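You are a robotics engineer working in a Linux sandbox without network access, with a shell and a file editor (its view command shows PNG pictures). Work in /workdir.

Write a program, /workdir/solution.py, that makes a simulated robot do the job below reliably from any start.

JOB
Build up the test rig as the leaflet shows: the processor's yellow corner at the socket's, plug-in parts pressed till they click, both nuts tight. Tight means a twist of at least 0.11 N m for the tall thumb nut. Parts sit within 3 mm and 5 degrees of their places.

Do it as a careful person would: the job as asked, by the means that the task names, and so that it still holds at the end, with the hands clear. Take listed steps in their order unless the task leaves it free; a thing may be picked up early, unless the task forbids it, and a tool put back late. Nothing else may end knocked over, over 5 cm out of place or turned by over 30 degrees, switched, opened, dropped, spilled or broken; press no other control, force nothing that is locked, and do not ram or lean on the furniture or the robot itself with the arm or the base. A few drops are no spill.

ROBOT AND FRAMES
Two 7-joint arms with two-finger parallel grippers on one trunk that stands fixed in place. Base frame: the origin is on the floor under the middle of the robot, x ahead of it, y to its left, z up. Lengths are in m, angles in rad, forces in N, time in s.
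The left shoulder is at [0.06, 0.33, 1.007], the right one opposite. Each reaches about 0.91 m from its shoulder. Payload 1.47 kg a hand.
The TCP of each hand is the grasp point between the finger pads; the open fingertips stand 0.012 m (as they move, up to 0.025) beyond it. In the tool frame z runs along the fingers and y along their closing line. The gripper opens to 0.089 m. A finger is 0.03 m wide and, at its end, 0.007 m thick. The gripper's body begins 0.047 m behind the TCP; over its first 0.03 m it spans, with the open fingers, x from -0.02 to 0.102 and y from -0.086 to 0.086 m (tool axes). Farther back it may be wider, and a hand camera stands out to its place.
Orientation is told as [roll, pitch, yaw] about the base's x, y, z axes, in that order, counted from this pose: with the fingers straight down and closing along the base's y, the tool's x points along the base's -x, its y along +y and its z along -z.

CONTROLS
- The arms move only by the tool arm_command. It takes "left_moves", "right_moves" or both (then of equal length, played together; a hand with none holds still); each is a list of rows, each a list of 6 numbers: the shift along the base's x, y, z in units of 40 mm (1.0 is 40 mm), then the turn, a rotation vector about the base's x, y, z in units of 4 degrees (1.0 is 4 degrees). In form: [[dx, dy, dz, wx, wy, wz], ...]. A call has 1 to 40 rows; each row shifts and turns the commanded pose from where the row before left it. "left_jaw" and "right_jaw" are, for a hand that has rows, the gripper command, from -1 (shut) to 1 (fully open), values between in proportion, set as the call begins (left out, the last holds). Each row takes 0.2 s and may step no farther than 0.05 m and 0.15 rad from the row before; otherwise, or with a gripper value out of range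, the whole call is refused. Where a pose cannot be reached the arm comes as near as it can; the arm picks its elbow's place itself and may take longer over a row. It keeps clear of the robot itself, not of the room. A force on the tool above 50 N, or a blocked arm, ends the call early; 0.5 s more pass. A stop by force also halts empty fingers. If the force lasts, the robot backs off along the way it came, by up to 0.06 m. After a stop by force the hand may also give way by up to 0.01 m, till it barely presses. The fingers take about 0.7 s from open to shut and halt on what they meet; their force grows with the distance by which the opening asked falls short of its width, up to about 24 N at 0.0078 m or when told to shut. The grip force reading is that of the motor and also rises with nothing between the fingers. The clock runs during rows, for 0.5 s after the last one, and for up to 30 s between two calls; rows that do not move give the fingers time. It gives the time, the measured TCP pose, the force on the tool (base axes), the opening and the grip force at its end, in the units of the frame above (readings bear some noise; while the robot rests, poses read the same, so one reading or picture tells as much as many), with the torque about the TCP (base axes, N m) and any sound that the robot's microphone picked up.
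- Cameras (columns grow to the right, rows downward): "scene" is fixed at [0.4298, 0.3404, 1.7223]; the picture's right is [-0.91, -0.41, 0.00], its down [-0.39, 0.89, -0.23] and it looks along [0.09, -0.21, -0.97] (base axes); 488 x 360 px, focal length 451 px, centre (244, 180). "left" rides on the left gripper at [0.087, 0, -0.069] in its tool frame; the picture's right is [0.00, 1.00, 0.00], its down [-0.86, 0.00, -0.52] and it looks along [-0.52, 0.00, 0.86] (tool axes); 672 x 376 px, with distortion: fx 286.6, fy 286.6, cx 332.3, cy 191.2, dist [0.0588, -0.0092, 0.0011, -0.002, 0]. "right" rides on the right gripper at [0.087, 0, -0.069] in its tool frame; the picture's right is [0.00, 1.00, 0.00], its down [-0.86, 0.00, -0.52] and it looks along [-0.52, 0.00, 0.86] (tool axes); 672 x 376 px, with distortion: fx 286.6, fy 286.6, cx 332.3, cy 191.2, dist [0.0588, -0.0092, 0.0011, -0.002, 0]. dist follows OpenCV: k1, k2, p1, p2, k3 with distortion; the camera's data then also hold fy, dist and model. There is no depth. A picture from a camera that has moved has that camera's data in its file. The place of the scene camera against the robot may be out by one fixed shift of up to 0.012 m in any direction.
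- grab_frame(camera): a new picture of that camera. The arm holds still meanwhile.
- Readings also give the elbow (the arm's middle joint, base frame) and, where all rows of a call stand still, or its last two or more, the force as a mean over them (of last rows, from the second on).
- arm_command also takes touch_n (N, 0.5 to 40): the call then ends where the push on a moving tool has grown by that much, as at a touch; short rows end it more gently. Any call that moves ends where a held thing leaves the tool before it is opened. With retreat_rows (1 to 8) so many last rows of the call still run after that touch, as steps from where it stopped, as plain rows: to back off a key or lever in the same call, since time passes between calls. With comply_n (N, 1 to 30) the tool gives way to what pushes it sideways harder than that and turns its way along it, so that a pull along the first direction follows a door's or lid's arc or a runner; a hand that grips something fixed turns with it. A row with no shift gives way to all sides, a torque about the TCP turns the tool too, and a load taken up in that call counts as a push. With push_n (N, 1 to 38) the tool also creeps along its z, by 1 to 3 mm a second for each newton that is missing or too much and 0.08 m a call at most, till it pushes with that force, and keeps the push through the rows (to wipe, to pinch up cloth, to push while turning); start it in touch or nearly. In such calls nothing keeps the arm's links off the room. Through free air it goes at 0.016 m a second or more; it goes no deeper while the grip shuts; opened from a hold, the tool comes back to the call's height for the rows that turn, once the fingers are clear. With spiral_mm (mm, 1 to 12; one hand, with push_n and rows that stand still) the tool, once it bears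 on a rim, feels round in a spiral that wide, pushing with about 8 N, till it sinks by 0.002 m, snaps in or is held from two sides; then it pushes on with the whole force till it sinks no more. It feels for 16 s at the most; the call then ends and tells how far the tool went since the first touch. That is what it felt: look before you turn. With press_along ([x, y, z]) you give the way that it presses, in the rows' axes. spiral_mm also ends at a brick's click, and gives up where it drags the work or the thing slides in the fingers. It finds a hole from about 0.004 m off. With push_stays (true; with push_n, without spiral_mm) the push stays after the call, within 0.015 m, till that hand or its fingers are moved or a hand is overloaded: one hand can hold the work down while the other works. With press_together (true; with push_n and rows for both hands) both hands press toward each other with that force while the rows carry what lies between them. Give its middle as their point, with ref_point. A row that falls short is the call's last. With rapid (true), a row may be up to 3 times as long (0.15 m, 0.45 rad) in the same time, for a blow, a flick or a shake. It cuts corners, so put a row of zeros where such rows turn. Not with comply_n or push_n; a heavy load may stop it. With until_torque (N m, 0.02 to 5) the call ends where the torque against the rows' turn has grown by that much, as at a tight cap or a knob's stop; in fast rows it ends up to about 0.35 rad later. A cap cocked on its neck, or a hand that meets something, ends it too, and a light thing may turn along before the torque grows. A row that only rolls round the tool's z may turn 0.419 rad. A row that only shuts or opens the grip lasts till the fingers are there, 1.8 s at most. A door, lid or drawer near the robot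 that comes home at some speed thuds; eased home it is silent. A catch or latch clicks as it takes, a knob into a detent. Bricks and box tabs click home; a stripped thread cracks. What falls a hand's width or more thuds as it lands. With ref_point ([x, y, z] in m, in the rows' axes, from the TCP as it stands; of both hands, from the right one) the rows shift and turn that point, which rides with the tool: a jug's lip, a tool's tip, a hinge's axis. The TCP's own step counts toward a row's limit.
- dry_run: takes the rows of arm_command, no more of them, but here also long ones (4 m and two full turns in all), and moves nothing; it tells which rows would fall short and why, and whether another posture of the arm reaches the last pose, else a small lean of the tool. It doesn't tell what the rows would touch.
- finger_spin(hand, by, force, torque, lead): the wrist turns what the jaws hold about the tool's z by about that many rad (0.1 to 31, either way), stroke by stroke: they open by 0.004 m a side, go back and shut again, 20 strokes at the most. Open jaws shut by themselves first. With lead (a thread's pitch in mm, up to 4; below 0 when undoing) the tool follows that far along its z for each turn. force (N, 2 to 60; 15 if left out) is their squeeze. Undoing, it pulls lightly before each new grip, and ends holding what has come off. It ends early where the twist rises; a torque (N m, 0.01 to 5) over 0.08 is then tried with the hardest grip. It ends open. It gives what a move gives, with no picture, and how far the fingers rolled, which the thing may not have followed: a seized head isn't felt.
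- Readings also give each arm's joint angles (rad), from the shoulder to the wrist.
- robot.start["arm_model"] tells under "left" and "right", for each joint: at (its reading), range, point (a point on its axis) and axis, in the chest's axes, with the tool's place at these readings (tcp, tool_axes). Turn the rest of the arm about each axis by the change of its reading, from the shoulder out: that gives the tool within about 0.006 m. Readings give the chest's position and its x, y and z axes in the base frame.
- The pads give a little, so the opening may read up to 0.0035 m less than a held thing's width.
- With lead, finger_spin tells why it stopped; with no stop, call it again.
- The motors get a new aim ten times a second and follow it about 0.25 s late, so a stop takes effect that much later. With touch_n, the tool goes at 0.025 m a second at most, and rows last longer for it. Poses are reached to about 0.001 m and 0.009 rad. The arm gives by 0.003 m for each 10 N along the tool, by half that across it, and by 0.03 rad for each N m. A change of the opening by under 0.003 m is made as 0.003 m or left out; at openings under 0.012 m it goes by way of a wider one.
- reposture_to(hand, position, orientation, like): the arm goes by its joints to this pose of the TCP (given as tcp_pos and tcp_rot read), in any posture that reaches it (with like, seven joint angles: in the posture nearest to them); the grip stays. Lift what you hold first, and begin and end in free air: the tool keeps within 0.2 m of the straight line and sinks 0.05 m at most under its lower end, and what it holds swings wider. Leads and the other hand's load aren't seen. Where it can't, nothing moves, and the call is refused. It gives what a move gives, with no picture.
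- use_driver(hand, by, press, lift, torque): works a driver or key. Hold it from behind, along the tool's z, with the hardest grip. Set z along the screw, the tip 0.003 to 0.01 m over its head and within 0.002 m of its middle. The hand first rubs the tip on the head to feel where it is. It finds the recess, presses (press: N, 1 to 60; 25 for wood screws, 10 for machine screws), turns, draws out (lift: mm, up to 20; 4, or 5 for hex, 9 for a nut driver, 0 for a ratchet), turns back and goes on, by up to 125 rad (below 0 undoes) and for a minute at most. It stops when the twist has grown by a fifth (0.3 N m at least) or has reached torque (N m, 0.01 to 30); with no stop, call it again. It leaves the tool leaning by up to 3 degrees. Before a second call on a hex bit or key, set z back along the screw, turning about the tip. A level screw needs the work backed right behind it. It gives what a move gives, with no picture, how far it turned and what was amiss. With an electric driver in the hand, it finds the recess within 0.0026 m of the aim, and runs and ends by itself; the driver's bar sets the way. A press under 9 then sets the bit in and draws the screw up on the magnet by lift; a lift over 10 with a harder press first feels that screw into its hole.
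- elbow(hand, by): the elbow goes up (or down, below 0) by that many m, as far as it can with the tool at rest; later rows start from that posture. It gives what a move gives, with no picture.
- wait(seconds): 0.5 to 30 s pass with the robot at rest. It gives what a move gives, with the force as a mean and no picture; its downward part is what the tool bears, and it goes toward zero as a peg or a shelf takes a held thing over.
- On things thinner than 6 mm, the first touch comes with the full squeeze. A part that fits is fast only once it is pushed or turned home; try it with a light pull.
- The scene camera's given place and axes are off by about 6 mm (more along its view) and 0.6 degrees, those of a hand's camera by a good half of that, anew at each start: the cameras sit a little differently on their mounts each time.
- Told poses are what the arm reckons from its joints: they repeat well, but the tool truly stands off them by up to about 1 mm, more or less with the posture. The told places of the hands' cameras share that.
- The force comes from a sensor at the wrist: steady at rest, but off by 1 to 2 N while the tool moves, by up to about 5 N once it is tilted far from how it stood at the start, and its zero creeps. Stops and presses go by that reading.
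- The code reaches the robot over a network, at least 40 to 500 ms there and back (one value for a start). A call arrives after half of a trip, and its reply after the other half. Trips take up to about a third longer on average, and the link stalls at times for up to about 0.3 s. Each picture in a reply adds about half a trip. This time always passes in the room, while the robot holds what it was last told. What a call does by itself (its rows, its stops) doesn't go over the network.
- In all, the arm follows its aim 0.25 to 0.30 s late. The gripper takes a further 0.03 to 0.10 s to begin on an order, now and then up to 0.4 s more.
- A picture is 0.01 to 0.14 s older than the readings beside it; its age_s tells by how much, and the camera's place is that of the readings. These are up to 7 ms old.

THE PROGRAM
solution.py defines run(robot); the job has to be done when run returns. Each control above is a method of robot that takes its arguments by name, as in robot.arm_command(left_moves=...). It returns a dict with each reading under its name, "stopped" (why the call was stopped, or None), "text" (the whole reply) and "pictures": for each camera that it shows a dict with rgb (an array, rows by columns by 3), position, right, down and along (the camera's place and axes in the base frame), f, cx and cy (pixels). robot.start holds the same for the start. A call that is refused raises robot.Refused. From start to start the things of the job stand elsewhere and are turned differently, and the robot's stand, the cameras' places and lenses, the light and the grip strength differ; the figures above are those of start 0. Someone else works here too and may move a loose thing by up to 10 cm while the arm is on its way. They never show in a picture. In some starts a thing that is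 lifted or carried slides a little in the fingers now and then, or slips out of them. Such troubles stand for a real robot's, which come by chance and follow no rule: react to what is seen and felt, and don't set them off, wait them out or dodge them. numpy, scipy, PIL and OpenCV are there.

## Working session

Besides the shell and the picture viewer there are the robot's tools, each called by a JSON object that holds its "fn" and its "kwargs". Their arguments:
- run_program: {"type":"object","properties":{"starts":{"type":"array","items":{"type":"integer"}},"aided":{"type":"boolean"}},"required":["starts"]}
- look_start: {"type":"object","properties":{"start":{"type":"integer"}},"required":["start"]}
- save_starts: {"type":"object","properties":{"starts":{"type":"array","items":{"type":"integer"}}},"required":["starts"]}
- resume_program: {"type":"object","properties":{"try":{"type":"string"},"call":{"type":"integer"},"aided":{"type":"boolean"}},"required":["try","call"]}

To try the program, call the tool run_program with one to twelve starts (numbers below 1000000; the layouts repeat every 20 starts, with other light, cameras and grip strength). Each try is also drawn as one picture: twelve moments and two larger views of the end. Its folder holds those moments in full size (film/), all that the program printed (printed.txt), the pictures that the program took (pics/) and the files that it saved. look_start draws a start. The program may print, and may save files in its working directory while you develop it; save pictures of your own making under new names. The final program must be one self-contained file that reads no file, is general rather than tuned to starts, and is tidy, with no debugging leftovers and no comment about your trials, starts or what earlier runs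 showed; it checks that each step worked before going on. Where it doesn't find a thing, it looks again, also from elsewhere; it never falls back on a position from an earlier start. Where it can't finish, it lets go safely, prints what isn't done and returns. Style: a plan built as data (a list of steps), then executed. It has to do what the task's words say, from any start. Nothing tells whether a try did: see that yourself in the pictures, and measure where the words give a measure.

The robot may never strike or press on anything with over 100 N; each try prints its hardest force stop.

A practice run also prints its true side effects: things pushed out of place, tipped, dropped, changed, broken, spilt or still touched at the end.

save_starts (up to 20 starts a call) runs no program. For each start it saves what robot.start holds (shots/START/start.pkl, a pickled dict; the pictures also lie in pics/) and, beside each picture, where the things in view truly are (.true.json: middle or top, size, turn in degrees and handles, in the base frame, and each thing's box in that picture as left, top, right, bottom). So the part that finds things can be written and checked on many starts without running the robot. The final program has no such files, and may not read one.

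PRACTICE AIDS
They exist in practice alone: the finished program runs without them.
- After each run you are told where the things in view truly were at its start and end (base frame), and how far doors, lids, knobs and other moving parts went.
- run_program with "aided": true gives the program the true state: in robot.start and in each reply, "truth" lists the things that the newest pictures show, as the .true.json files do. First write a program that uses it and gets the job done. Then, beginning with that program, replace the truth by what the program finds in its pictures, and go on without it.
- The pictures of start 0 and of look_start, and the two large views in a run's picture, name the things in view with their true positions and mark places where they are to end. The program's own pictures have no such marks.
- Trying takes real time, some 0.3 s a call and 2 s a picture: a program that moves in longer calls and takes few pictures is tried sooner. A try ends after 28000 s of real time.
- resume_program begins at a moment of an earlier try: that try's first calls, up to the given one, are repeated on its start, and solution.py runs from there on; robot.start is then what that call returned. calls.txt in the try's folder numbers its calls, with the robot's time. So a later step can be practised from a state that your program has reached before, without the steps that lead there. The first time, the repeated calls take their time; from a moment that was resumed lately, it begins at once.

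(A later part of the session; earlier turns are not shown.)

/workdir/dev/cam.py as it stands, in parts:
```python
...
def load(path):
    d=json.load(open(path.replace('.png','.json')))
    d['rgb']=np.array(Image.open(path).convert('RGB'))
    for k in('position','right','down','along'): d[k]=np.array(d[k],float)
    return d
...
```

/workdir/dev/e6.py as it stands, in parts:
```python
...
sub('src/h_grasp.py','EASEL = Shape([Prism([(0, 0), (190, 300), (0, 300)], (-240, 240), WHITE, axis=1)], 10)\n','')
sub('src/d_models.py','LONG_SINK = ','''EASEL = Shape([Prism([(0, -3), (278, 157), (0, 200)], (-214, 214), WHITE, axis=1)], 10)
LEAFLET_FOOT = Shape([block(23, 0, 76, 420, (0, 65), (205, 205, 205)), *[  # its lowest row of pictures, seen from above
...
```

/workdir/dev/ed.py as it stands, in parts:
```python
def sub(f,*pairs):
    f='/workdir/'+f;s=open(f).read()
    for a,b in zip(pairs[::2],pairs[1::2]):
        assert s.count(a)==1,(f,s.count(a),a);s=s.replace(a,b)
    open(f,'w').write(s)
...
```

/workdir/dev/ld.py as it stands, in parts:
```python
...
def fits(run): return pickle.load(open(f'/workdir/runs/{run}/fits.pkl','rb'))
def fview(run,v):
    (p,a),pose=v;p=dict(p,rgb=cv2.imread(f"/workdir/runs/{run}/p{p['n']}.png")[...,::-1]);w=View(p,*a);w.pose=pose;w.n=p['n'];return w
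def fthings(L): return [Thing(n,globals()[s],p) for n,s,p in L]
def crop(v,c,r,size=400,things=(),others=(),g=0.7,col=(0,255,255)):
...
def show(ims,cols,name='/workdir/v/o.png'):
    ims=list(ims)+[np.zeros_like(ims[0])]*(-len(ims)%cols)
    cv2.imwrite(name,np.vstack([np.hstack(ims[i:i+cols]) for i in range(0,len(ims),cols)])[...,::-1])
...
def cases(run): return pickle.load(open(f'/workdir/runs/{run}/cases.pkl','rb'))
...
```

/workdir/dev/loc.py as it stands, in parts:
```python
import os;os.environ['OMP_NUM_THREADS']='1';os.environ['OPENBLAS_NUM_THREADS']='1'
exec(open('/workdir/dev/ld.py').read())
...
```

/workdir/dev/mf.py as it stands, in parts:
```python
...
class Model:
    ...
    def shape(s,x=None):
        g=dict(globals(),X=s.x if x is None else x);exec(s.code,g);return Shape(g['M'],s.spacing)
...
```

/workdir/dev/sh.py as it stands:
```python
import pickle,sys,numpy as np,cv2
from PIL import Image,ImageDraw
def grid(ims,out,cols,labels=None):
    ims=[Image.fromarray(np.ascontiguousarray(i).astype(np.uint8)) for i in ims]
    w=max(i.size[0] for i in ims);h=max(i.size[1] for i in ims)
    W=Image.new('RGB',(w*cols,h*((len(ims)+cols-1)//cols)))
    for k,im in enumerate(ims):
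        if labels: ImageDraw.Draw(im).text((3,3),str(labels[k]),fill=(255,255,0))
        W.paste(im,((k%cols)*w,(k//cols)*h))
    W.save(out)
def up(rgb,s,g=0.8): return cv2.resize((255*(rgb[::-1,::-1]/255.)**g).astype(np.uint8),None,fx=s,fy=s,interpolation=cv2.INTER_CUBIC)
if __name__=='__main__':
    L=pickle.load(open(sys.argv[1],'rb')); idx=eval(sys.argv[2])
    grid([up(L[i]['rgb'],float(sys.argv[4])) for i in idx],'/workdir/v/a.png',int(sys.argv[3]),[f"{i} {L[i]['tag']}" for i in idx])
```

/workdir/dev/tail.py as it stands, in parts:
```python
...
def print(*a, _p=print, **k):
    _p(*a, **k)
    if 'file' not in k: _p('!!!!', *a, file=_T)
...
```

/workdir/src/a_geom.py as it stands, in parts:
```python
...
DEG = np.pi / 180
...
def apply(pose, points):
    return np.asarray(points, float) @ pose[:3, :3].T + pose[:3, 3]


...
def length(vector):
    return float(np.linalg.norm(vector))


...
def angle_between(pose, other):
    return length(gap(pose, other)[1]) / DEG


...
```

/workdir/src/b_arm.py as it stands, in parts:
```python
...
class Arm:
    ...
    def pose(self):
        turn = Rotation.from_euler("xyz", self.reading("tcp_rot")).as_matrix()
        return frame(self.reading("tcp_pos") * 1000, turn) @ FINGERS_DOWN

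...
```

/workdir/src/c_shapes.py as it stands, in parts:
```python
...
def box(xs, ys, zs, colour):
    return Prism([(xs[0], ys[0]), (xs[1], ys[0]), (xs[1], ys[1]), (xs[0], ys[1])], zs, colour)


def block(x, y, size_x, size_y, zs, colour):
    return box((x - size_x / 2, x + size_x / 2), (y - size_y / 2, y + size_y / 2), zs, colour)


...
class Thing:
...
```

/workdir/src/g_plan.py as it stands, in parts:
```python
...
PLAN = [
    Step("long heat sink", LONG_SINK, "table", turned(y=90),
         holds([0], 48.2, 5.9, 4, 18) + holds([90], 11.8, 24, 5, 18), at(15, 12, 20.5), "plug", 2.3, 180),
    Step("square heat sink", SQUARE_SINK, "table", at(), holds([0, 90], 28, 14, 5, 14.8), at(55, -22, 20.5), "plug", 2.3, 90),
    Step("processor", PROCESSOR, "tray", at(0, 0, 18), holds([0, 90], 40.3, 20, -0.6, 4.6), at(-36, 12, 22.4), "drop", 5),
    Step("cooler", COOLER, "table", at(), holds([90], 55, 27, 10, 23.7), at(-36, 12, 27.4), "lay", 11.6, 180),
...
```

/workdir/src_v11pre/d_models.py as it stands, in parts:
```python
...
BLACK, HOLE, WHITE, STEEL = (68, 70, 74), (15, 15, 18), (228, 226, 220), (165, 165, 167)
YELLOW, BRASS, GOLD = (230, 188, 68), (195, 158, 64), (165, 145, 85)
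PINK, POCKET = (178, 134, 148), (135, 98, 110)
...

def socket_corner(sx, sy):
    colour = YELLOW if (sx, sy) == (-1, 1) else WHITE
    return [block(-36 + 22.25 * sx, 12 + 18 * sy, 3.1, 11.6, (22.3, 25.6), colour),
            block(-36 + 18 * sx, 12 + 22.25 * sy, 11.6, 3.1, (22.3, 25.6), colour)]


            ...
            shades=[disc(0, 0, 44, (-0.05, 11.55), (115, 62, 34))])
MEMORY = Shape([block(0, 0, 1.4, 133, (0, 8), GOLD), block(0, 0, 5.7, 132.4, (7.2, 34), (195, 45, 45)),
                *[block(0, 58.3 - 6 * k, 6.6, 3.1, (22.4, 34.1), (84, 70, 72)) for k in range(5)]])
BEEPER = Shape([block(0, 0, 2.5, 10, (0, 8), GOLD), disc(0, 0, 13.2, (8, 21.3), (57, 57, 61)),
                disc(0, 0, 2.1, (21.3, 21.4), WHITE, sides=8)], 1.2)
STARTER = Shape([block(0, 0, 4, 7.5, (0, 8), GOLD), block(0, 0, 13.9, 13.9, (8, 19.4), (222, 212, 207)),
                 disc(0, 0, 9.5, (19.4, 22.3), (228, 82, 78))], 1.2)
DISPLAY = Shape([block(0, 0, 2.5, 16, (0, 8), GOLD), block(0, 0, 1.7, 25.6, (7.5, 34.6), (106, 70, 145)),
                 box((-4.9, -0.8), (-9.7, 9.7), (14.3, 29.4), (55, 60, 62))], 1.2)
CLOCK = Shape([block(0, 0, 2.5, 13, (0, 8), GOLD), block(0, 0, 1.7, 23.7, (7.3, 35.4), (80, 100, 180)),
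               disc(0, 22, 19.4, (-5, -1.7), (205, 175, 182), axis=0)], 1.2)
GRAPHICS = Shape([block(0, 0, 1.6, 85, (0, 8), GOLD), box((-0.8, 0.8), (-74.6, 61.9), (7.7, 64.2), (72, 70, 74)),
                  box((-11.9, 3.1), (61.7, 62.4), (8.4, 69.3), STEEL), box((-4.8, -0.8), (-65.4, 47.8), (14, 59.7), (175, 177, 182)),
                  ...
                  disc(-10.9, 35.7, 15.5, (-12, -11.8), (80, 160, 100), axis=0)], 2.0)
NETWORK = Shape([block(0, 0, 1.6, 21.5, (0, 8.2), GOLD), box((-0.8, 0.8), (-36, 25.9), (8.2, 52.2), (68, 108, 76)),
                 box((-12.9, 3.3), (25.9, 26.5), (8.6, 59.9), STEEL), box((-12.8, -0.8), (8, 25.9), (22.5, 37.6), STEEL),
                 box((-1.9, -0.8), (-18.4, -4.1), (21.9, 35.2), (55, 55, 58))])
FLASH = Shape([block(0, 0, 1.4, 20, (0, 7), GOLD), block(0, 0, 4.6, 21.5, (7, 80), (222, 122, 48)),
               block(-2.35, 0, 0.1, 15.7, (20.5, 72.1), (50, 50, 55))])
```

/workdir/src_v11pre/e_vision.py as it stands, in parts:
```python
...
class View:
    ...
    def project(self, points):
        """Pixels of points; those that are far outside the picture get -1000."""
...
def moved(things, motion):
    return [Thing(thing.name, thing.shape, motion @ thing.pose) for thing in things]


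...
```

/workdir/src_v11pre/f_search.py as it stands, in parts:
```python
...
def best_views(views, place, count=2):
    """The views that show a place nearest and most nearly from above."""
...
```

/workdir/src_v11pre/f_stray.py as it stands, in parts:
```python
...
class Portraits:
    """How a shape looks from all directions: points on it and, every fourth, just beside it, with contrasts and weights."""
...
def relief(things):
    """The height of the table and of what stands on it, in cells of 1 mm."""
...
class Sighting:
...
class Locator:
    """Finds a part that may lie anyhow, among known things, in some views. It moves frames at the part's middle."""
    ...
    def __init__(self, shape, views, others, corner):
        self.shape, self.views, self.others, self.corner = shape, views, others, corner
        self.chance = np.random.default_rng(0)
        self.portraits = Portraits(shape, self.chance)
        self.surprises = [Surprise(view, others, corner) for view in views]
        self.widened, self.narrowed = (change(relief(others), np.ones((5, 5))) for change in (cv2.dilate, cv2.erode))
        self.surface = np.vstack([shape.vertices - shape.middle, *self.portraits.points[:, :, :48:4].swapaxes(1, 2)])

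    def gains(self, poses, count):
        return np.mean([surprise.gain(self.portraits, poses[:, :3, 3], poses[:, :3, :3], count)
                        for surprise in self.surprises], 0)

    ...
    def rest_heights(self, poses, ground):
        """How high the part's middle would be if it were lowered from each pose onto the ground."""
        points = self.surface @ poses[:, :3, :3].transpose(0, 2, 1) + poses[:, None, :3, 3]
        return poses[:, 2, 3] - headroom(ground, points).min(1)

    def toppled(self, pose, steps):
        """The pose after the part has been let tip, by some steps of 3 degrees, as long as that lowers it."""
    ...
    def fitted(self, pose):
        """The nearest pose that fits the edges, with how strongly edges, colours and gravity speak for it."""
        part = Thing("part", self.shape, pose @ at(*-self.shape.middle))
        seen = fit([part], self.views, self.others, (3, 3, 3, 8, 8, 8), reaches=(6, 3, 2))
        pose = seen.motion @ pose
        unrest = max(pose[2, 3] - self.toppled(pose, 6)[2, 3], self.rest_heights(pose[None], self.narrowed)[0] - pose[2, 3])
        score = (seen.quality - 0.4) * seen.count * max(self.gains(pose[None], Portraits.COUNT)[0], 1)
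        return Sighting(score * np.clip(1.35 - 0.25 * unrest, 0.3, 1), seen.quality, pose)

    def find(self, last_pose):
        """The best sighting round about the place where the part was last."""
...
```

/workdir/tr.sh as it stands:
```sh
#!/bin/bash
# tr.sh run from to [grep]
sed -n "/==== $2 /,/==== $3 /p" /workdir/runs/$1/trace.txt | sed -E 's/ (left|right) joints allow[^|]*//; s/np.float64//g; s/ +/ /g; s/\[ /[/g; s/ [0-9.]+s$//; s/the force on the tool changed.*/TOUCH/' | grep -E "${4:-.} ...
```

{"fn": "run_program", "kwargs": {"starts": [4,5,6,7], "aided": true}}

```text
start 4: the program ran to its end; ended at 318 s after 156 calls; force stops 0; side effects: none; picture: runs/012_start4/film.png
truly, at the start (base frame, m): test rig middle [0.597, 0.076, 0.76], turned -89.0 degrees; test processor middle [0.505, -0.103, 0.76], turned -87.0 degrees; processor cooler middle [0.653, -0.112, 0.752], turned 114.0 degrees; memory module middle [0.63, 0.301, 0.765], turned -179.0 degrees; memory module middle [0.672, 0.302, 0.765], turned -179.0 degrees; graphics card middle [0.764, 0.304, 0.783], turned -89.0 degrees; network card middle [0.711, 0.336, 0.778], turned -89.0 degrees; flash drive middle [0.718, 0.256, 0.788], turned -89.0 degrees; round beeper middle [0.529, 0.342, 0.758], turned -89.0 degrees; start module middle [0.53, 0.262, 0.759], turned -89.0 degrees; code display middle [0.577, 0.343, 0.765], turned -89.0 degrees; clock module middle [0.579, 0.263, 0.765], turned -89.0 degrees; square heat sink middle [0.811, -0.179, 0.747], turned -59.0 degrees; long heat sink middle [0.784, 0.124, 0.746], turned -164.0 degrees; tall thumb nut middle [0.488, -0.155, 0.764], turned 93.0 degrees; tall thumb nut middle [0.528, -0.189, 0.764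], turned 93.0 degrees
truly, at the end (base frame, m): test rig middle [0.597, 0.076, 0.76], turned -89.0 degrees; test processor middle [0.505, -0.103, 0.76], turned -87.0 degrees; processor cooler middle [0.653, -0.112, 0.752], turned 114.0 degrees; memory module middle [0.63, 0.301, 0.765], turned -179.0 degrees; memory module middle [0.568, 0.013, 0.778], turned -89.0 degrees; graphics card middle [0.764, 0.304, 0.783], turned -89.0 degrees; network card middle [0.711, 0.336, 0.778], turned -89.0 degrees; flash drive middle [0.717, 0.256, 0.788], turned -89.0 degrees; start module middle [0.531, 0.262, 0.759], turned -89.0 degrees; code display middle [0.577, 0.343, 0.765], turned -89.0 degrees; clock module middle [0.5, 0.039, 0.778], turned -89.0 degrees; square heat sink middle [0.811, -0.179, 0.747], turned -59.0 degrees; long heat sink middle [0.784, 0.124, 0.746], turned -164.0 degrees; tall thumb nut middle [0.488, -0.155, 0.764], turned 93.0 degrees; tall thumb nut middle [0.528, -0.189, 0.764], turned 93.0 degrees; cooler fan middle [0.767, -0.107, 0.746], turned 141.0 degrees
first memory module: DELIBERATE DROP
clock module: DELIBERATE DROP
cpu 89

start 5: the program ran to its end; ended at 613 s after 251 calls; force stops 0; side effects: none; picture: runs/012_start5/film.png
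truly, at the start (base frame, m): test rig middle [0.546, -0.032, 0.76], turned -89.0 degrees; test processor middle [0.443, -0.204, 0.76], turned -93.0 degrees; processor cooler middle [0.535, -0.218, 0.752], turned -91.0 degrees; memory module middle [0.567, 0.181, 0.765], turned 176.0 degrees; memory module middle [0.609, 0.178, 0.765], turned 176.0 degrees; graphics card middle [0.701, 0.172, 0.783], turned -94.0 degrees; network card middle [0.651, 0.209, 0.778], turned -94.0 degrees; flash drive middle [0.65, 0.128, 0.788], turned -94.0 degrees; round beeper middle [0.47, 0.23, 0.758], turned -94.0 degrees; start module middle [0.465, 0.15, 0.759], turned -94.0 degrees; code display middle [0.517, 0.227, 0.765], turned -94.0 degrees; clock module middle [0.513, 0.147, 0.765], turned -94.0 degrees; square heat sink middle [0.702, -0.016, 0.747], turned -15.0 degrees; long heat sink middle [0.715, -0.196, 0.746], turned 51.0 degrees; tall thumb nut middle [0.421, -0.254, 0.764], turned 87.0 degrees; tall thumb nut middle [0.457, -0.292, 0.764], turned 87.0 degrees
truly, at the end (base frame, m): test rig middle [0.546, -0.032, 0.76], turned -89.0 degrees; test processor middle [0.443, -0.204, 0.76], turned -93.0 degrees; processor cooler middle [0.535, -0.218, 0.752], turned -91.0 degrees; memory module middle [0.566, 0.181, 0.765], turned 176.0 degrees; memory module middle [0.608, 0.178, 0.765], turned 176.0 degrees; graphics card middle [0.701, 0.172, 0.783], turned -94.0 degrees; network card middle [0.651, 0.209, 0.778], turned -94.0 degrees; flash drive middle [0.613, -0.105, 0.801], turned -90.0 degrees; round beeper middle [0.469, 0.23, 0.758], turned -94.0 degrees; start module middle [0.464, 0.15, 0.759], turned -94.0 degrees; code display middle [0.448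, -0.03, 0.778], turned -89.0 degrees; square heat sink middle [0.707, -0.019, 0.747], turned -15.0 degrees; long heat sink middle [0.715, -0.196, 0.746], turned 51.0 degrees; tall thumb nut middle [0.421, -0.254, 0.764], turned 87.0 degrees; tall thumb nut middle [0.457, -0.292, 0.764], turned 87.0 degrees; cooler fan middle [0.646, -0.24, 0.746], turned -79.0 degrees
flash drive: DELIBERATE DROP
flash drive: the fingers did not close on it
code display: DELIBERATE DROP
cpu 153

start 6: the program ran to its end; ended at 471 s after 187 calls; force stops 0; side effects: rig beeper on the floor; picture: runs/012_start6/film.png
truly, at the start (base frame, m): test rig middle [0.6, -0.083, 0.76], turned -89.0 degrees; test processor middle [0.42, -0.196, 0.76], turned -88.0 degrees; processor cooler middle [0.52, -0.292, 0.752], turned -98.0 degrees; memory module middle [0.581, 0.143, 0.765], turned 179.0 degrees; memory module middle [0.623, 0.142, 0.765], turned 179.0 degrees; graphics card middle [0.715, 0.14, 0.783], turned -91.0 degrees; network card middle [0.664, 0.174, 0.778], turned -91.0 degrees; flash drive middle [0.667, 0.094, 0.788], turned -91.0 degrees; round beeper middle [0.482, 0.188, 0.758], turned -91.0 degrees; start module middle [0.48, 0.108, 0.759], turned -91.0 degrees; code display middle [0.53, 0.187, 0.765], turned -91.0 degrees; clock module middle [0.528, 0.107, 0.765], turned -91.0 degrees; square heat sink middle [0.729, -0.315, 0.747], turned -70.0 degrees; long heat sink middle [0.732, -0.259, 0.746], turned 153.0 degrees; tall thumb nut middle [0.402, -0.248, 0.764], turned 92.0 degrees; tall thumb nut middle [0.441, -0.282, 0.764], turned 92.0 degrees
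truly, at the end (base frame, m): test rig middle [0.6, -0.083, 0.76], turned -89.0 degrees; test processor middle [0.42, -0.196, 0.76], turned -88.0 degrees; processor cooler middle [0.52, -0.292, 0.752], turned -98.0 degrees; round beeper middle [0.322, 0.26, 0.007], turned 164.0 degrees; square heat sink middle [0.729, -0.315, 0.747], turned -70.0 degrees; long heat sink middle [0.615, -0.07, 0.769], turned -90.0 degrees; tall thumb nut middle [0.402, -0.248, 0.764], turned 92.0 degrees; tall thumb nut middle [0.441, -0.282, 0.764], turned 92.0 degrees; cooler fan middle [0.646, -0.269, 0.746], turned -59.0 degrees; processor holder middle [0.421, -0.234, 0.749], turned -88.0 degrees
long heat sink: DELIBERATE DROP
beeper: DELIBERATE DROP
beeper: it did not click home
beeper: there is no way to move it
beeper: there is no way to move it
beeper: there is no way to move it
beeper: there is no way to move it
beeper: there is no way to move it
beeper: there is no way to move it
beeper: there is no way to move it
beeper: there is no way to move it
FAILED beeper 10 attempts failed
cpu 111

start 7: the program ran to its end; ended at 548 s after 215 calls; force stops 0; side effects: none; picture: runs/012_start7/film.png
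truly, at the start (base frame, m): test rig middle [0.587, 0.063, 0.76], turned -90.0 degrees; test processor middle [0.458, -0.098, 0.76], turned -82.0 degrees; processor cooler middle [0.584, -0.136, 0.752], turned -84.0 degrees; memory module middle [0.633, 0.282, 0.765], turned -174.0 degrees; memory module middle [0.675, 0.286, 0.765], turned -174.0 degrees; graphics card middle [0.767, 0.296, 0.783], turned -84.0 degrees; network card middle [0.711, 0.324, 0.778], turned -84.0 degrees; flash drive middle [0.724, 0.244, 0.788], turned -84.0 degrees; round beeper middle [0.529, 0.314, 0.758], turned -84.0 degrees; start module middle [0.537, 0.235, 0.759], turned -84.0 degrees; code display middle [0.576, 0.319, 0.765], turned -84.0 degrees; clock module middle [0.585, 0.24, 0.765], turned -84.0 degrees; square heat sink middle [0.789, -0.042, 0.747], turned 94.0 degrees; long heat sink middle [0.733, -0.155, 0.746], turned 5.0 degrees; tall thumb nut middle [0.445, -0.152, 0.764], turned 98.0 degrees; tall thumb nut middle [0.487, -0.182, 0.764], turned 97.0 degrees
truly, at the end (base frame, m): test rig middle [0.587, 0.063, 0.76], turned -90.0 degrees; processor cooler middle [0.584, -0.136, 0.752], turned -84.0 degrees; memory module middle [0.632, 0.281, 0.765], turned -174.0 degrees; memory module middle [0.673, 0.286, 0.765], turned -174.0 degrees; graphics card middle [0.765, 0.296, 0.783], turned -84.0 degrees; network card middle [0.642, 0.113, 0.791], turned -90.0 degrees; flash drive middle [0.726, 0.245, 0.788], turned -84.0 degrees; round beeper middle [0.528, 0.313, 0.758], turned -84.0 degrees; start module middle [0.589, 0.215, 0.755], turned -98.0 degrees; code display middle [0.575, 0.319, 0.765], turned -84.0 degrees; clock module middle [0.584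, 0.239, 0.765], turned -84.0 degrees; square heat sink middle [0.789, -0.042, 0.747], turned 94.0 degrees; long heat sink middle [0.733, -0.155, 0.746], turned 5.0 degrees; tall thumb nut middle [0.487, -0.182, 0.764], turned 97.0 degrees; cooler fan middle [0.66, -0.14, 0.746], turned -84.0 degrees
network card: DELIBERATE DROP
start module: DELIBERATE DROP
start module: there is no way to move it
start module: there is no way to move it
start module: there is no way to move it
start module: there is no way to move it
start module: there is no way to move it
start module: there is no way to move it
start module: there is no way to move it
start module: there is no way to move it
start module: there is no way to move it
FAILED start module 10 attempts failed
cpu 216
```

```bash
cd /workdir && cat > s2.sh <<'EOF'
#!/bin/bash
# s2.sh run [from to]: recovery summary
./tr.sh $1 ${2:-0} ${3:-99} '====|!!!!|route|\* (locate|short|measured|room|touch|spiral|pressed|seated|wiggled)|thud|crack|REFUSED' 190 | sed -E 's/array//g; s/ \* //; s/ \[[-0-9. ]+\]$/&/; s/(touch [-0-9.]+) .*/\1/; s/.*(heard: [a-z, ]*).*/\1/' | awk '/^(====| route|!!!!|locate)/{printf "\n%s", $0; next}{printf " | %s", $0}'; echo
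EOF
chmod +x s2.sh; sed -n '/==== 7/,$p' runs/012_start4/trace.txt | head -0; ./s2.sh 012_start4 7; ./s2.sh 012_start5 15; ./s2.sh 012_start6 0; ./s2.sh 012_start7 14 | head -12
```

```text
==== 7 first memory module (call 38)
 route take install ('l', (0.7), 'w5.7/19.7', '', 'slant', 0, 0, ([0., 1., 38.]), ([0., 0., -1.])) | short 0.2
!!!! first memory module: DELIBERATE DROP
locate#30 q0.88 s2546294 [598.57 57.18 769.21] tilt 102
 route take hand_over install ('r', (4.4), 'w34.0/44.0', '', 'slant', 12, 81, ([19., 58., 13.]), ([-0.9, -0.2, 0.2])) ('l', (0.5), 'w5.7/15.7', '', 'slant', 102, 0, ([0., 1.,  | short 0.03 | measured 0.83 [-0.13 0.39 1.18 4.89 0.11 -0.39] | room 15.9175 | touch 2.42 | pressed -1.08
==== 9 clock module (call 106)
 route take install ('l', (0.9), 'w5.2/19.2', '', 'slant', 0, 0, ([-2., 0., 36.]), ([0., 0., -1.])) | short -0.06
!!!! clock module: DELIBERATE DROP
locate#55 q0.86 s17784 [577.87 259.71 768.43] tilt 22
 route take install ('l', (1.6), 'w5.2/19.2', '', 'slant', 13, 10, ([-2., -1., 38.]), ([-0. , -0.2, -1. ])) | short 0.3 | touch 6.92 | spiral -0.88 | pressed -0.88
!!!! cpu 89

==== 15 flash drive (call 38)
 route take install ('l', (1.6), 'w4.6/18.6', '', 'slant', 10, 10, ([0., 0., 81.]), ([-0. , -0.2, -1. ])) | short 0.02 | heard: thud
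!!!! flash drive: DELIBERATE DROP
locate#30 q0.89 s264609 [683.14 -4.66 749.22] tilt 90
locate#31 q0.87 s198053 [683.11 -4.69 749.61] tilt 90
 route take hand_over install ('l', (7.0), 'w3.3/13.3', 'g', 'slant', 24, 46, ([15., 26., 55.]), ([-0.6, -0.6, -0.4])) ('r', (1.7), 'w4.6/14.6', '', 'slant', 90, 0, ([0., 0.,  | short 0.23
!!!! flash drive: the fingers did not close on it
locate#38 q0.95 s341592 [684.94 -4.78 742.37] tilt 90
 route take set_down ('r', (6.4), 'w21.5/31.5', 'g', 'slant', 12, 12, ([25., 1., 69.]), ([-1. , -0. , 0.2])) | short 0.46 | REFUSED reposture_to it found no way there; nothing moved
locate#45 q0.94 s550781 [734.93 -107.64 742.52] tilt 90
 route take hand_over install ('r', (6.1), 'w21.5/31.5', 'g', 'slant', 0, 70, ([23., -1., 26.]), ([-1., 0., -0.])) ('l', (1.8), 'w4.6/14.6', '', 'slant', 90, 20, ([0., 3., 82. | short 0.36 | REFUSED reposture_to it found no way there; nothing moved | measured 0.9 [-0.81 -0.23 -0.33 1. 0.09 0.61] | room 10.339683 | touch 0.81 | pressed -0.39
==== 10 code display (call 182)
 route take install ('l', (0.9), 'w5.8/19.8', '', 'slant', 0, 0, ([-2., 0., 38.]), ([0., 0., -1.])) | short -0.28
!!!! code display: DELIBERATE DROP
locate#70 q0.73 s107985 [493.69 228.69 750.49] tilt 86
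 route take hand_over install ('l', (8.7), 'w25.6/35.6', 'g', 'slant', 12, 56, ([25., 1., 11.]), ([-1. , -0. , -0.3])) ('r', (3.0), 'w5.8/15.8', '', 'slant', 87, 20, ([-2., -1 | short -1.93 | measured 0.81 [-1.58 -0.29 -0.73 -2.34 3.78 -0.43] | room 4.9384613 | touch 1.9 | pressed -2.5
!!!! cpu 153

==== 0 long heat sink (call 39)
 route take hand_over install ('r', (3.5), 'w48.2/58.2', '', 'slant', 0, 70, ([-19., 0., 11.]), ([1., -0., 0.])) ('l', (1.0), 'w11.8/21.8', '', 'slant', 90, 0, ([0., 0., 32.]) | short -0.16
!!!! long heat sink: DELIBERATE DROP
locate#33 q0.88 s319319 [730.57 -260.72 746.19] tilt 90
 route take hand_over install ('r', (3.5), 'w48.2/58.2', '', 'slant', 0, 70, ([-19., -0., 11.]), ([1., 0., -0.])) ('l', (1.0), 'w11.8/21.8', '', 'slant', 90, 0, ([0., 0., 32.] | short 0.21 | measured 0.8 [-1.29 -0.18 0.48 0.26 -0.84 0.11] | room 7.9983444 | touch -0.88 | pressed -2.58
==== 12 beeper (call 102)
 route take install ('l', (2.3), 'w13.2/27.2', '', 'slant', 0, 0, ([0., 0., 35.]), ([0., 0., -1.])) | short -0.66 | heard: thud
!!!! beeper: DELIBERATE DROP
locate#61 q0.86 s6874 [470.43 125.56 751.88] tilt 1
locate#62 q0.88 s7625 [470.25 125.63 751.8 ] tilt 1
 route take install ('l', (2.9), 'w13.2/27.2', '', 'slant', 6, 5, ([-0., -9., 35.]), ([-0. , -0.1, -1. ])) | short -0.25 | touch -0.1 | wiggled | wiggled | measured 0.38 [-0.7 0.1 -4.42 3.39 -2.82 0.23]
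!!!! beeper: it did not click home
!!!! beeper: there is no way to move it
!!!! beeper: there is no way to move it
!!!! beeper: there is no way to move it
!!!! beeper: there is no way to move it
!!!! beeper: there is no way to move it
!!!! beeper: there is no way to move it
!!!! beeper: there is no way to move it
!!!! beeper: there is no way to move it
!!!! FAILED beeper 10 attempts failed | heard: thud, thud, thud
!!!! cpu 111

==== 14 network card (call 38)
 route take install ('l', (0.7), 'w2.7/16.7', '', 'slant', 0, 0, ([-1., -10., 44.]), ([0., 0., -1.])) | short -0.6
!!!! network card: DELIBERATE DROP
locate#30 q0.71 s325926 [735.46 178.71 750.98] tilt 98
locate#31 q0.63 s433757 [735.83 178.89 750.72] tilt 99
 route take hand_over install ('r', (13.0), 'w15.1/25.1', '', 'slant', 49, 84, ([-32., 7., 30.]), ([0.7, 0.7, -0. ])) ('l', (5.2), 'w2.7/12.7', '', 'slant', 97, 20, ([-1., -11 | short 0.43 | REFUSED reposture_to it found no way there; nothing moved | measured 0.89 [0.89 0.09 -1.28 -0.76 0.87 1.08] | room 2.9695854 | touch 0.26 | pressed -1.44
==== 11 start module (call 119)
 route take install ('l', (1.6), 'w13.9/27.9', '', 'slant', 0, 0, ([0., 0., 35.]), ([0., 0., -1.])) | short 0.84
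!!!! start module: DELIBERATE DROP
locate#56 q0.87 s27599 [589.97 214.49 755.5 ] tilt 89
locate#57 q0.85 s56446 [590.16 214.34 754.85] tilt 90
```

```bash
cd /workdir/dev && cat > x.py <<'EOF'
exec(open('/workdir/dev/ld.py').read())
def lshow(run,k,r,n=4,size=240):
    f=fits(run)[k];V=[fview(run,v) for v in f['views']];T=moved(fthings(f['things']),f['motion']);O=fthings(f['others'])
    return [crop(v,T[0].middle,r,size,T if i%2 else (),O) for v in V[:n] for i in (0,1)]
if __name__=='__main__':
    ims=lshow('012_start6',62,20,3)+lshow('012_start7',57,35,3)+lshow('012_start5',31,55,3)
    F=fits('012_start6');k=[i for i,f in enumerate(F) if f['who']=='measure'][-6];ims+=lshow('012_start6',k,28,3)
    show(ims,6)
EOF
python x.py; cd ..; ./tr.sh 012_start6 12 99 'pic' 100 | sed -n '8,11p'; ./tr.sh 012_start5 15 10 'pic' 100 | sed -n '8,22p' | uniq -f 2;  ./tr.sh 012_start6 12 99 . 200 | tail -12
```

```text
127 pic left ([0.47, 0.126, 0.758], -90.0, 180)
129 pic left ([0.47, 0.126, 0.758], -90.0, 180)
131 pic left ([0.47, 0.126, 0.758], -90.0, 180)
133 pic left ([0.47, 0.126, 0.758], -90.0, 180)
64 pic right ([0.683, -0.004, 0.749], 165.0, 90)
74 pic left ([0.683, -0.004, 0.749], 165.0, 90)
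87 pic left ([0.684, -0.004, 0.742], 165.0, 90)
92 pic right ([0.684, -0.004, 0.742], 165.0, 90)
!!!! beeper: there is no way to move it
180 445s arm_ l {'left_jaw': -1.0} [429.8 -0.7 1020.8] F [-0.7 1. -0.9] w 13.7 
!!!! beeper: there is no way to move it
!!!! FAILED beeper 10 attempts failed
181 456s arm_ l {'touch_n': 3.0} [429.9 -0.6 798.4] F [-0.9 1.2 -0.6] w 13.7 stopped in row 24 (left hand): TOUCH
182 458s arm_ l {'left_jaw': -0.51} [429.7 -2.9 802.1] F [-2.4 -0.2 6.9] w 20.9 
183 459s arm_ l [430. -0.4 843.6] F [-0.8 0.9 -0.6] w 22.3 
184 461s arm_ l [429.1 -3.1 846.5] F [-0.8 0.8 -1.2] w 22.3 
185 463s arm_ l [428.8 -2.8 935.3] F [-0.9 0.8 -1.2] w 22.3 
186 466s repo l [330. 479.9 1000. ] F [0.1 -0.7 -0.6] w 22.3 heard: thud, thud, thud
187 470s repo r [329.6 -480.1 999.9] F [0.6 -0.2 -0.1] w 88.7 
!!!! cpu 111
```

View /workdir/v/o.png

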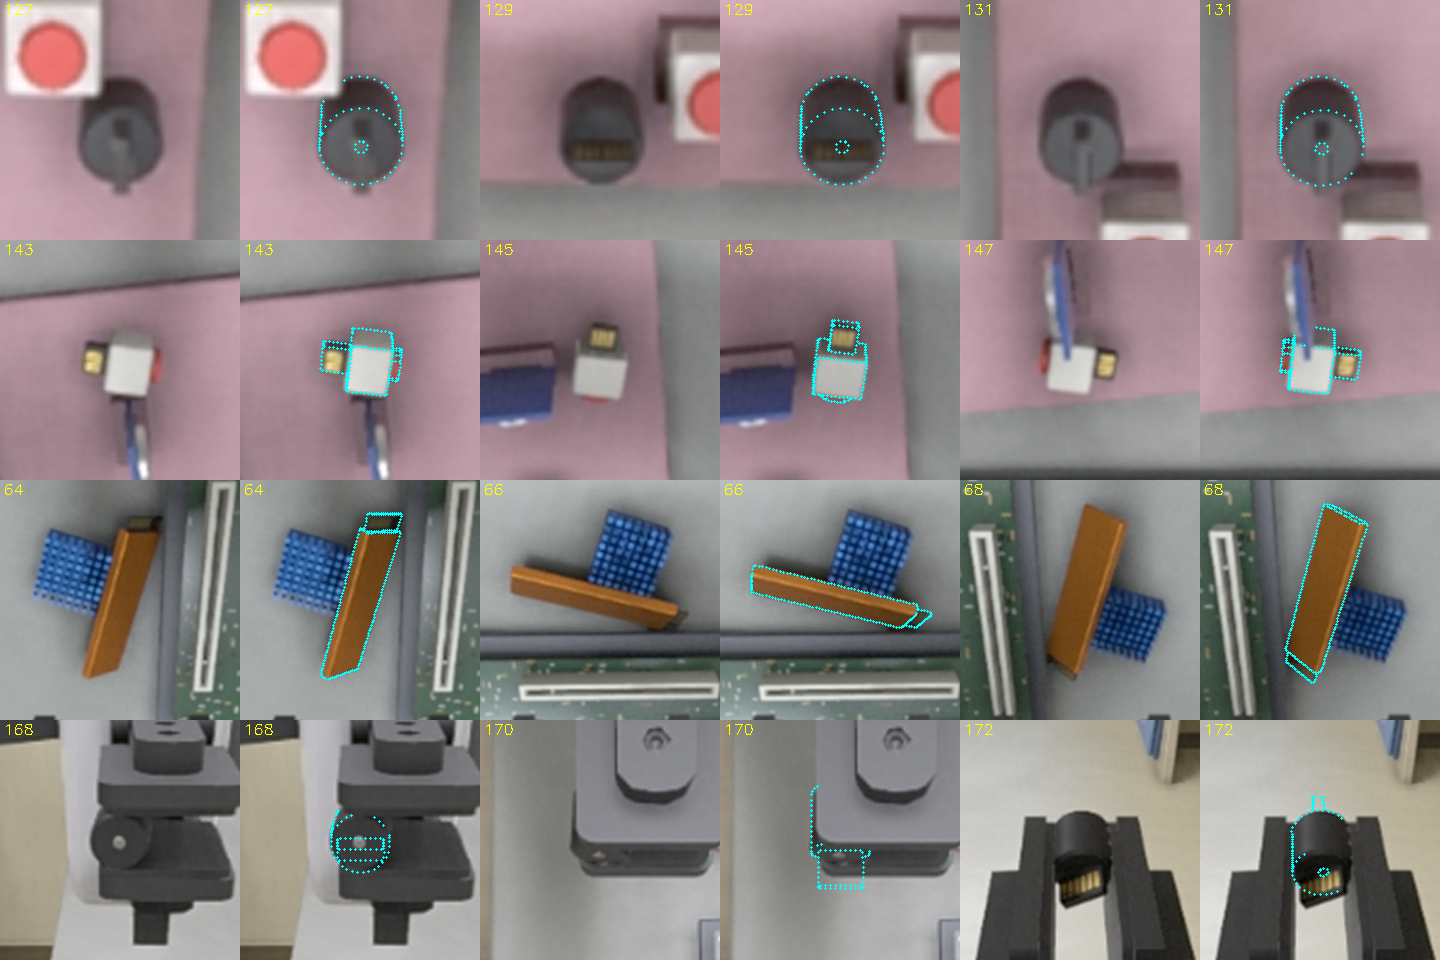

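```bash
cd /workdir/dev && cat > x2.py <<'EOF'
exec(open('/workdir/dev/ld.py').read())
K=pickle.load(open('known.pkl','rb'));ims=[]
for a in '1:8 7:9 7:10 2:11 7:12 7:13 7:14 7:15'.split():
    run='011_start'+a.split(':')[0];k=int(a.split(':')[1]);c=[c for c in cases(run) if c['step']==k][0]
    V=[fview(run,v) for v in c['views']];T=Thing('p',PLAN[k].shape,K[run,k][1]);p=apply(T.pose,(0,0,4));v=best_views(V,p,1)[0]
    s=np.sign(T.pose[2,0]);h=T.shape.prisms[0].corners.max(0);y0=max(0,h[1]-12)
    Y,Z=np.meshgrid(np.arange(-16,16,0.1)+y0,np.arange(14,-3,-0.1));P=apply(T.pose,np.dstack([np.full(Y.shape,s*h[0]),Y,Z]))
    im=np.clip(cv2.remap(v.image,v.project(P).astype(np.float32),None,cv2.INTER_CUBIC),0,255).astype(np.uint8)
    print(a,h,[im[int((14-z)*10),100:220][30:90].mean(0).round() for z in (0.5,2,4,6,7.3)])
    for z in (0,8): cv2.line(im,(0,int((14-z)*10)),(25,int((14-z)*10)),(0,255,255),1)
    for y in (-h[1],h[1]): cv2.line(im,(int((y-y0+16)*10),150),(int((y-y0+16)*10),170),(0,255,255),1)
    ims.append(im)
show(ims,4)
EOF
python x2.py | sed 's/array//g'
```

```text
1:8 [ 0.7 66.5  8. ] [([54., 53., 47.]), ([147., 143., 100.]), ([203., 192., 114.]), ([92., 96., 71.]), ([70., 36., 31.])]
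7:9 [1.25 6.5  8.  ] [([74., 70., 53.]), ([168., 159., 109.]), ([164., 153.,  97.]), ([65., 64., 60.]), ([ 81.,  94., 136.])]
7:10 [1.25 8.   8.  ] [([96., 88., 62.]), ([163., 144.,  86.]), ([164., 146.,  92.]), ([69., 66., 78.]), ([115.,  90., 150.])]
2:11 [2.   3.75 8.  ] [([108.,  88.,  56.]), ([150., 126.,  70.]), ([135., 118.,  79.]), ([209., 205., 197.]), ([207., 204., 198.])]
7:12 [1.25 5.   8.  ] [([68., 64., 52.]), ([205., 187., 119.]), ([223., 198., 106.]), ([104.,  92.,  59.]), ([45., 44., 44.])]
7:13 [ 0.8 42.5  8. ] [([63., 57., 50.]), ([136., 127., 110.]), ([139., 131., 109.]), ([109., 102.,  91.]), ([74., 71., 70.])]
7:14 [ 0.8  10.75  8.2 ] [([82., 70., 69.]), ([117., 107.,  76.]), ([127., 112.,  69.]), ([114., 106.,  73.]), ([62., 73., 60.])]
7:15 [ 0.7 10.   7. ] [([58., 57., 55.]), ([112.,  97.,  65.]), ([157., 134.,  80.]), ([63., 48., 33.]), ([129.,  72.,  32.])]
```

View /workdir/v/o.png

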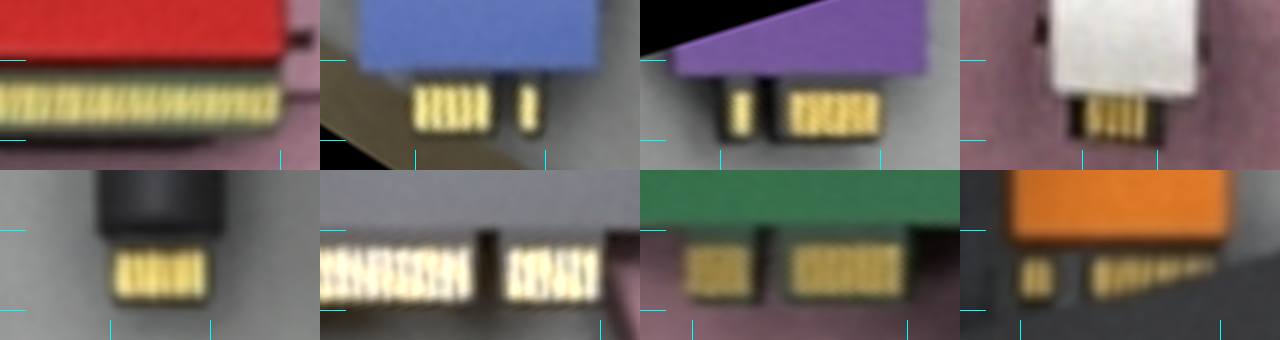

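```bash
cd /workdir/dev && python - <<'EOF'
exec(open('ed.py').read())
sub('src/d_models.py','''def socket_corner(''','''def plug(thickness, half, notch=None):
    """A dark tongue with gold contacts, in two pieces if it is keyed."""
    spans = [(-half, half)] if notch is None else [(-half, notch - 0.9), (notch + 0.9, half)]
    return [box((-thickness / 2 - proud, thickness / 2 + proud), (first + inset, last - inset), zs, colour)
            for first, last in spans for proud, inset, zs, colour in ((0, 0, (0, 8), (62, 64, 60)), (0.05, 0.6, (1, 5.8), GOLD))]


def socket_corner(''','(195, 158, 64), (165, 145, 85)','(195, 158, 64), (200, 178, 105)',
'block(0, 0, 1.4, 133, (0, 8), GOLD)','*plug(1.4, 66.5)','block(0, 0, 2.5, 10, (0, 8), GOLD)','*plug(2.5, 5.3)','block(0, 0, 4, 7.5, (0, 8), GOLD)','*plug(4, 4.4)',
'block(0, 0, 2.5, 16, (0, 8), GOLD)','*plug(2.5, 8.6, -3)','block(0, 0, 2.5, 13, (0, 8), GOLD)','*plug(2.5, 7.1, 2.5)','block(0, 0, 1.6, 85, (0, 8), GOLD)','*plug(1.6, 43, 31.1)',
'block(0, 0, 1.6, 21.5, (0, 8.2), GOLD), box((-0.8, 0.8), (-36, 25.9), (8.2, 52.2)','*plug(1.6, 11.4, -2.8), box((-0.8, 0.8), (-36, 25.9), (8, 52.2)','block(0, 0, 1.4, 20, (0, 7), GOLD)','*plug(1.4, 10.3, -5.4)')
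sub('src/f_stray.py','''        self.widened, self.narrowed = (change(relief(others), np.ones((5, 5))) for change in (cv2.dilate, cv2.erode))
''','''        self.widened, self.narrowed, self.solid = (change(relief(others), np.ones((size, size)))  # slots are not solid
                                                   for change, size in ((cv2.dilate, 5), (cv2.erode, 5), (cv2.erode, 15)))
''','''        unrest = max(pose[2, 3] - self.toppled(pose, 6)[2, 3], self.rest_heights(pose[None], self.narrowed)[0] - pose[2, 3])
        score = (seen.quality - 0.4) * seen.count * max(self.gains(pose[None], Portraits.COUNT)[0], 1)
        return Sighting(score * np.clip(1.35 - 0.25 * unrest, 0.3, 1), seen.quality, pose)
''','''        hovers = pose[2, 3] - self.toppled(pose, 6)[2, 3]
        dips, sinks = (self.rest_heights(pose[None], ground)[0] - pose[2, 3] for ground in (self.narrowed, self.solid))
        rests = np.clip(1.35 - 0.25 * max(hovers, dips), 0.3, 1) * np.clip(2 - 0.5 * sinks, 0.05, 1)
        score = (seen.quality - 0.4) * seen.count * max(self.gains(pose[None], Portraits.COUNT)[0], 1)
        return Sighting(score * rests if score > 0 else score, seen.quality, pose)
''')
EOF
cat > lf.py <<'EOF'
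import os;os.environ['OMP_NUM_THREADS']='1';os.environ['OPENBLAS_NUM_THREADS']='1'
exec(open('/workdir/dev/ld.py').read())
import time,multiprocessing as mp
cv2.setNumThreads(1)
def job(a):
    run,k=a.split('#');run=run.replace(':','_start');f=fits(run)[int(k)];V=[fview(run,v) for v in f['views']];T=fthings(f['things'])[0];O=fthings(f['others']);t=time.time()
    r=Locator(T.shape,V,O,f['corner']).find(f['last']);N=Thing('p',T.shape,r.pose)
    return f"{a} q{r.quality:.2f} s{r.score:.0f} {N.middle} tilt {np.arccos(r.pose[2,2].clip(-1,1))/DEG:.0f} moved {length(N.middle-T.middle):.1f} {angle_between(N.pose,T.pose):.0f} {time.time()-t:.0f}s",[crop(v,N.middle,length(T.shape.high-T.shape.low)*0.5+8,200,[N]*i,O) for v in best_views(V,N.middle,1) for i in (0,1)]
if __name__=='__main__':
    with mp.Pool(2) as P: o=P.map(job,sys.argv[1:],1)
    for l,_ in o: print(l)
    show([i for _,I in o for i in I],min(8,2*len(o)))
EOF
python lf.py 012:6#61 012:6#62 012:7#57 012:5#70; cp known.pkl known_old.pkl; timeout 500 python loc.py :12 :11 :15 :9
```

```text
012:6#61 q0.82 s29763 [470.55 125.59 759.8 ] tilt 179 moved 7.9 180 14s
012:6#62 q0.58 s7972 [474.39 125.66 754.61] tilt 88 moved 5.0 149 10s
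012:7#57 q0.89 s70347 [590.29 214.42 754.95] tilt 91 moved 0.2 1 10s
012:5#70 q0.81 s207022 [493.65 228.49 751.16] tilt 89 moved 0.7 3 12s
0:9  d  1.3 tilt  97/98 0.83/98.3 far  8s
1:9  d  1.4 tilt  91/90 0.90/244.9 far  10s
2:9  d  0.7 tilt  99/99 0.91/169.4 far  6s
7:9  d  1.4 tilt  92/90 0.86/159.3 far  6s
0:11 d138.9 tilt 161/90 0.28/-0.1 far  6s
1:11 d  1.1 tilt  28/28 0.85/41.3 far  5s
2:11 d  1.2 tilt  87/88 0.86/21.1 far  6s
7:11 d  1.6 tilt 178/180 0.92/41.7 far  5s
0:12 d  1.4 tilt  90/90 0.87/33.3 far  5s
1:12 d  0.7 tilt  89/90 0.76/19.6 far  5s
2:12 d  1.5 tilt 179/180 0.71/15.2 far  6s
7:12 d  1.4 tilt  88/90 0.95/57.4 far  6s
0:15 d  0.9 tilt   2/3 0.82/13.4 far  6s
1:15 d  0.7 tilt 114/114 0.93/545.4 far  8s
2:15 d  2.2 tilt 108/107 0.94/4.5 far  6s
7:15 d  1.7 tilt  90/90 0.96/615.9 far  9s
```

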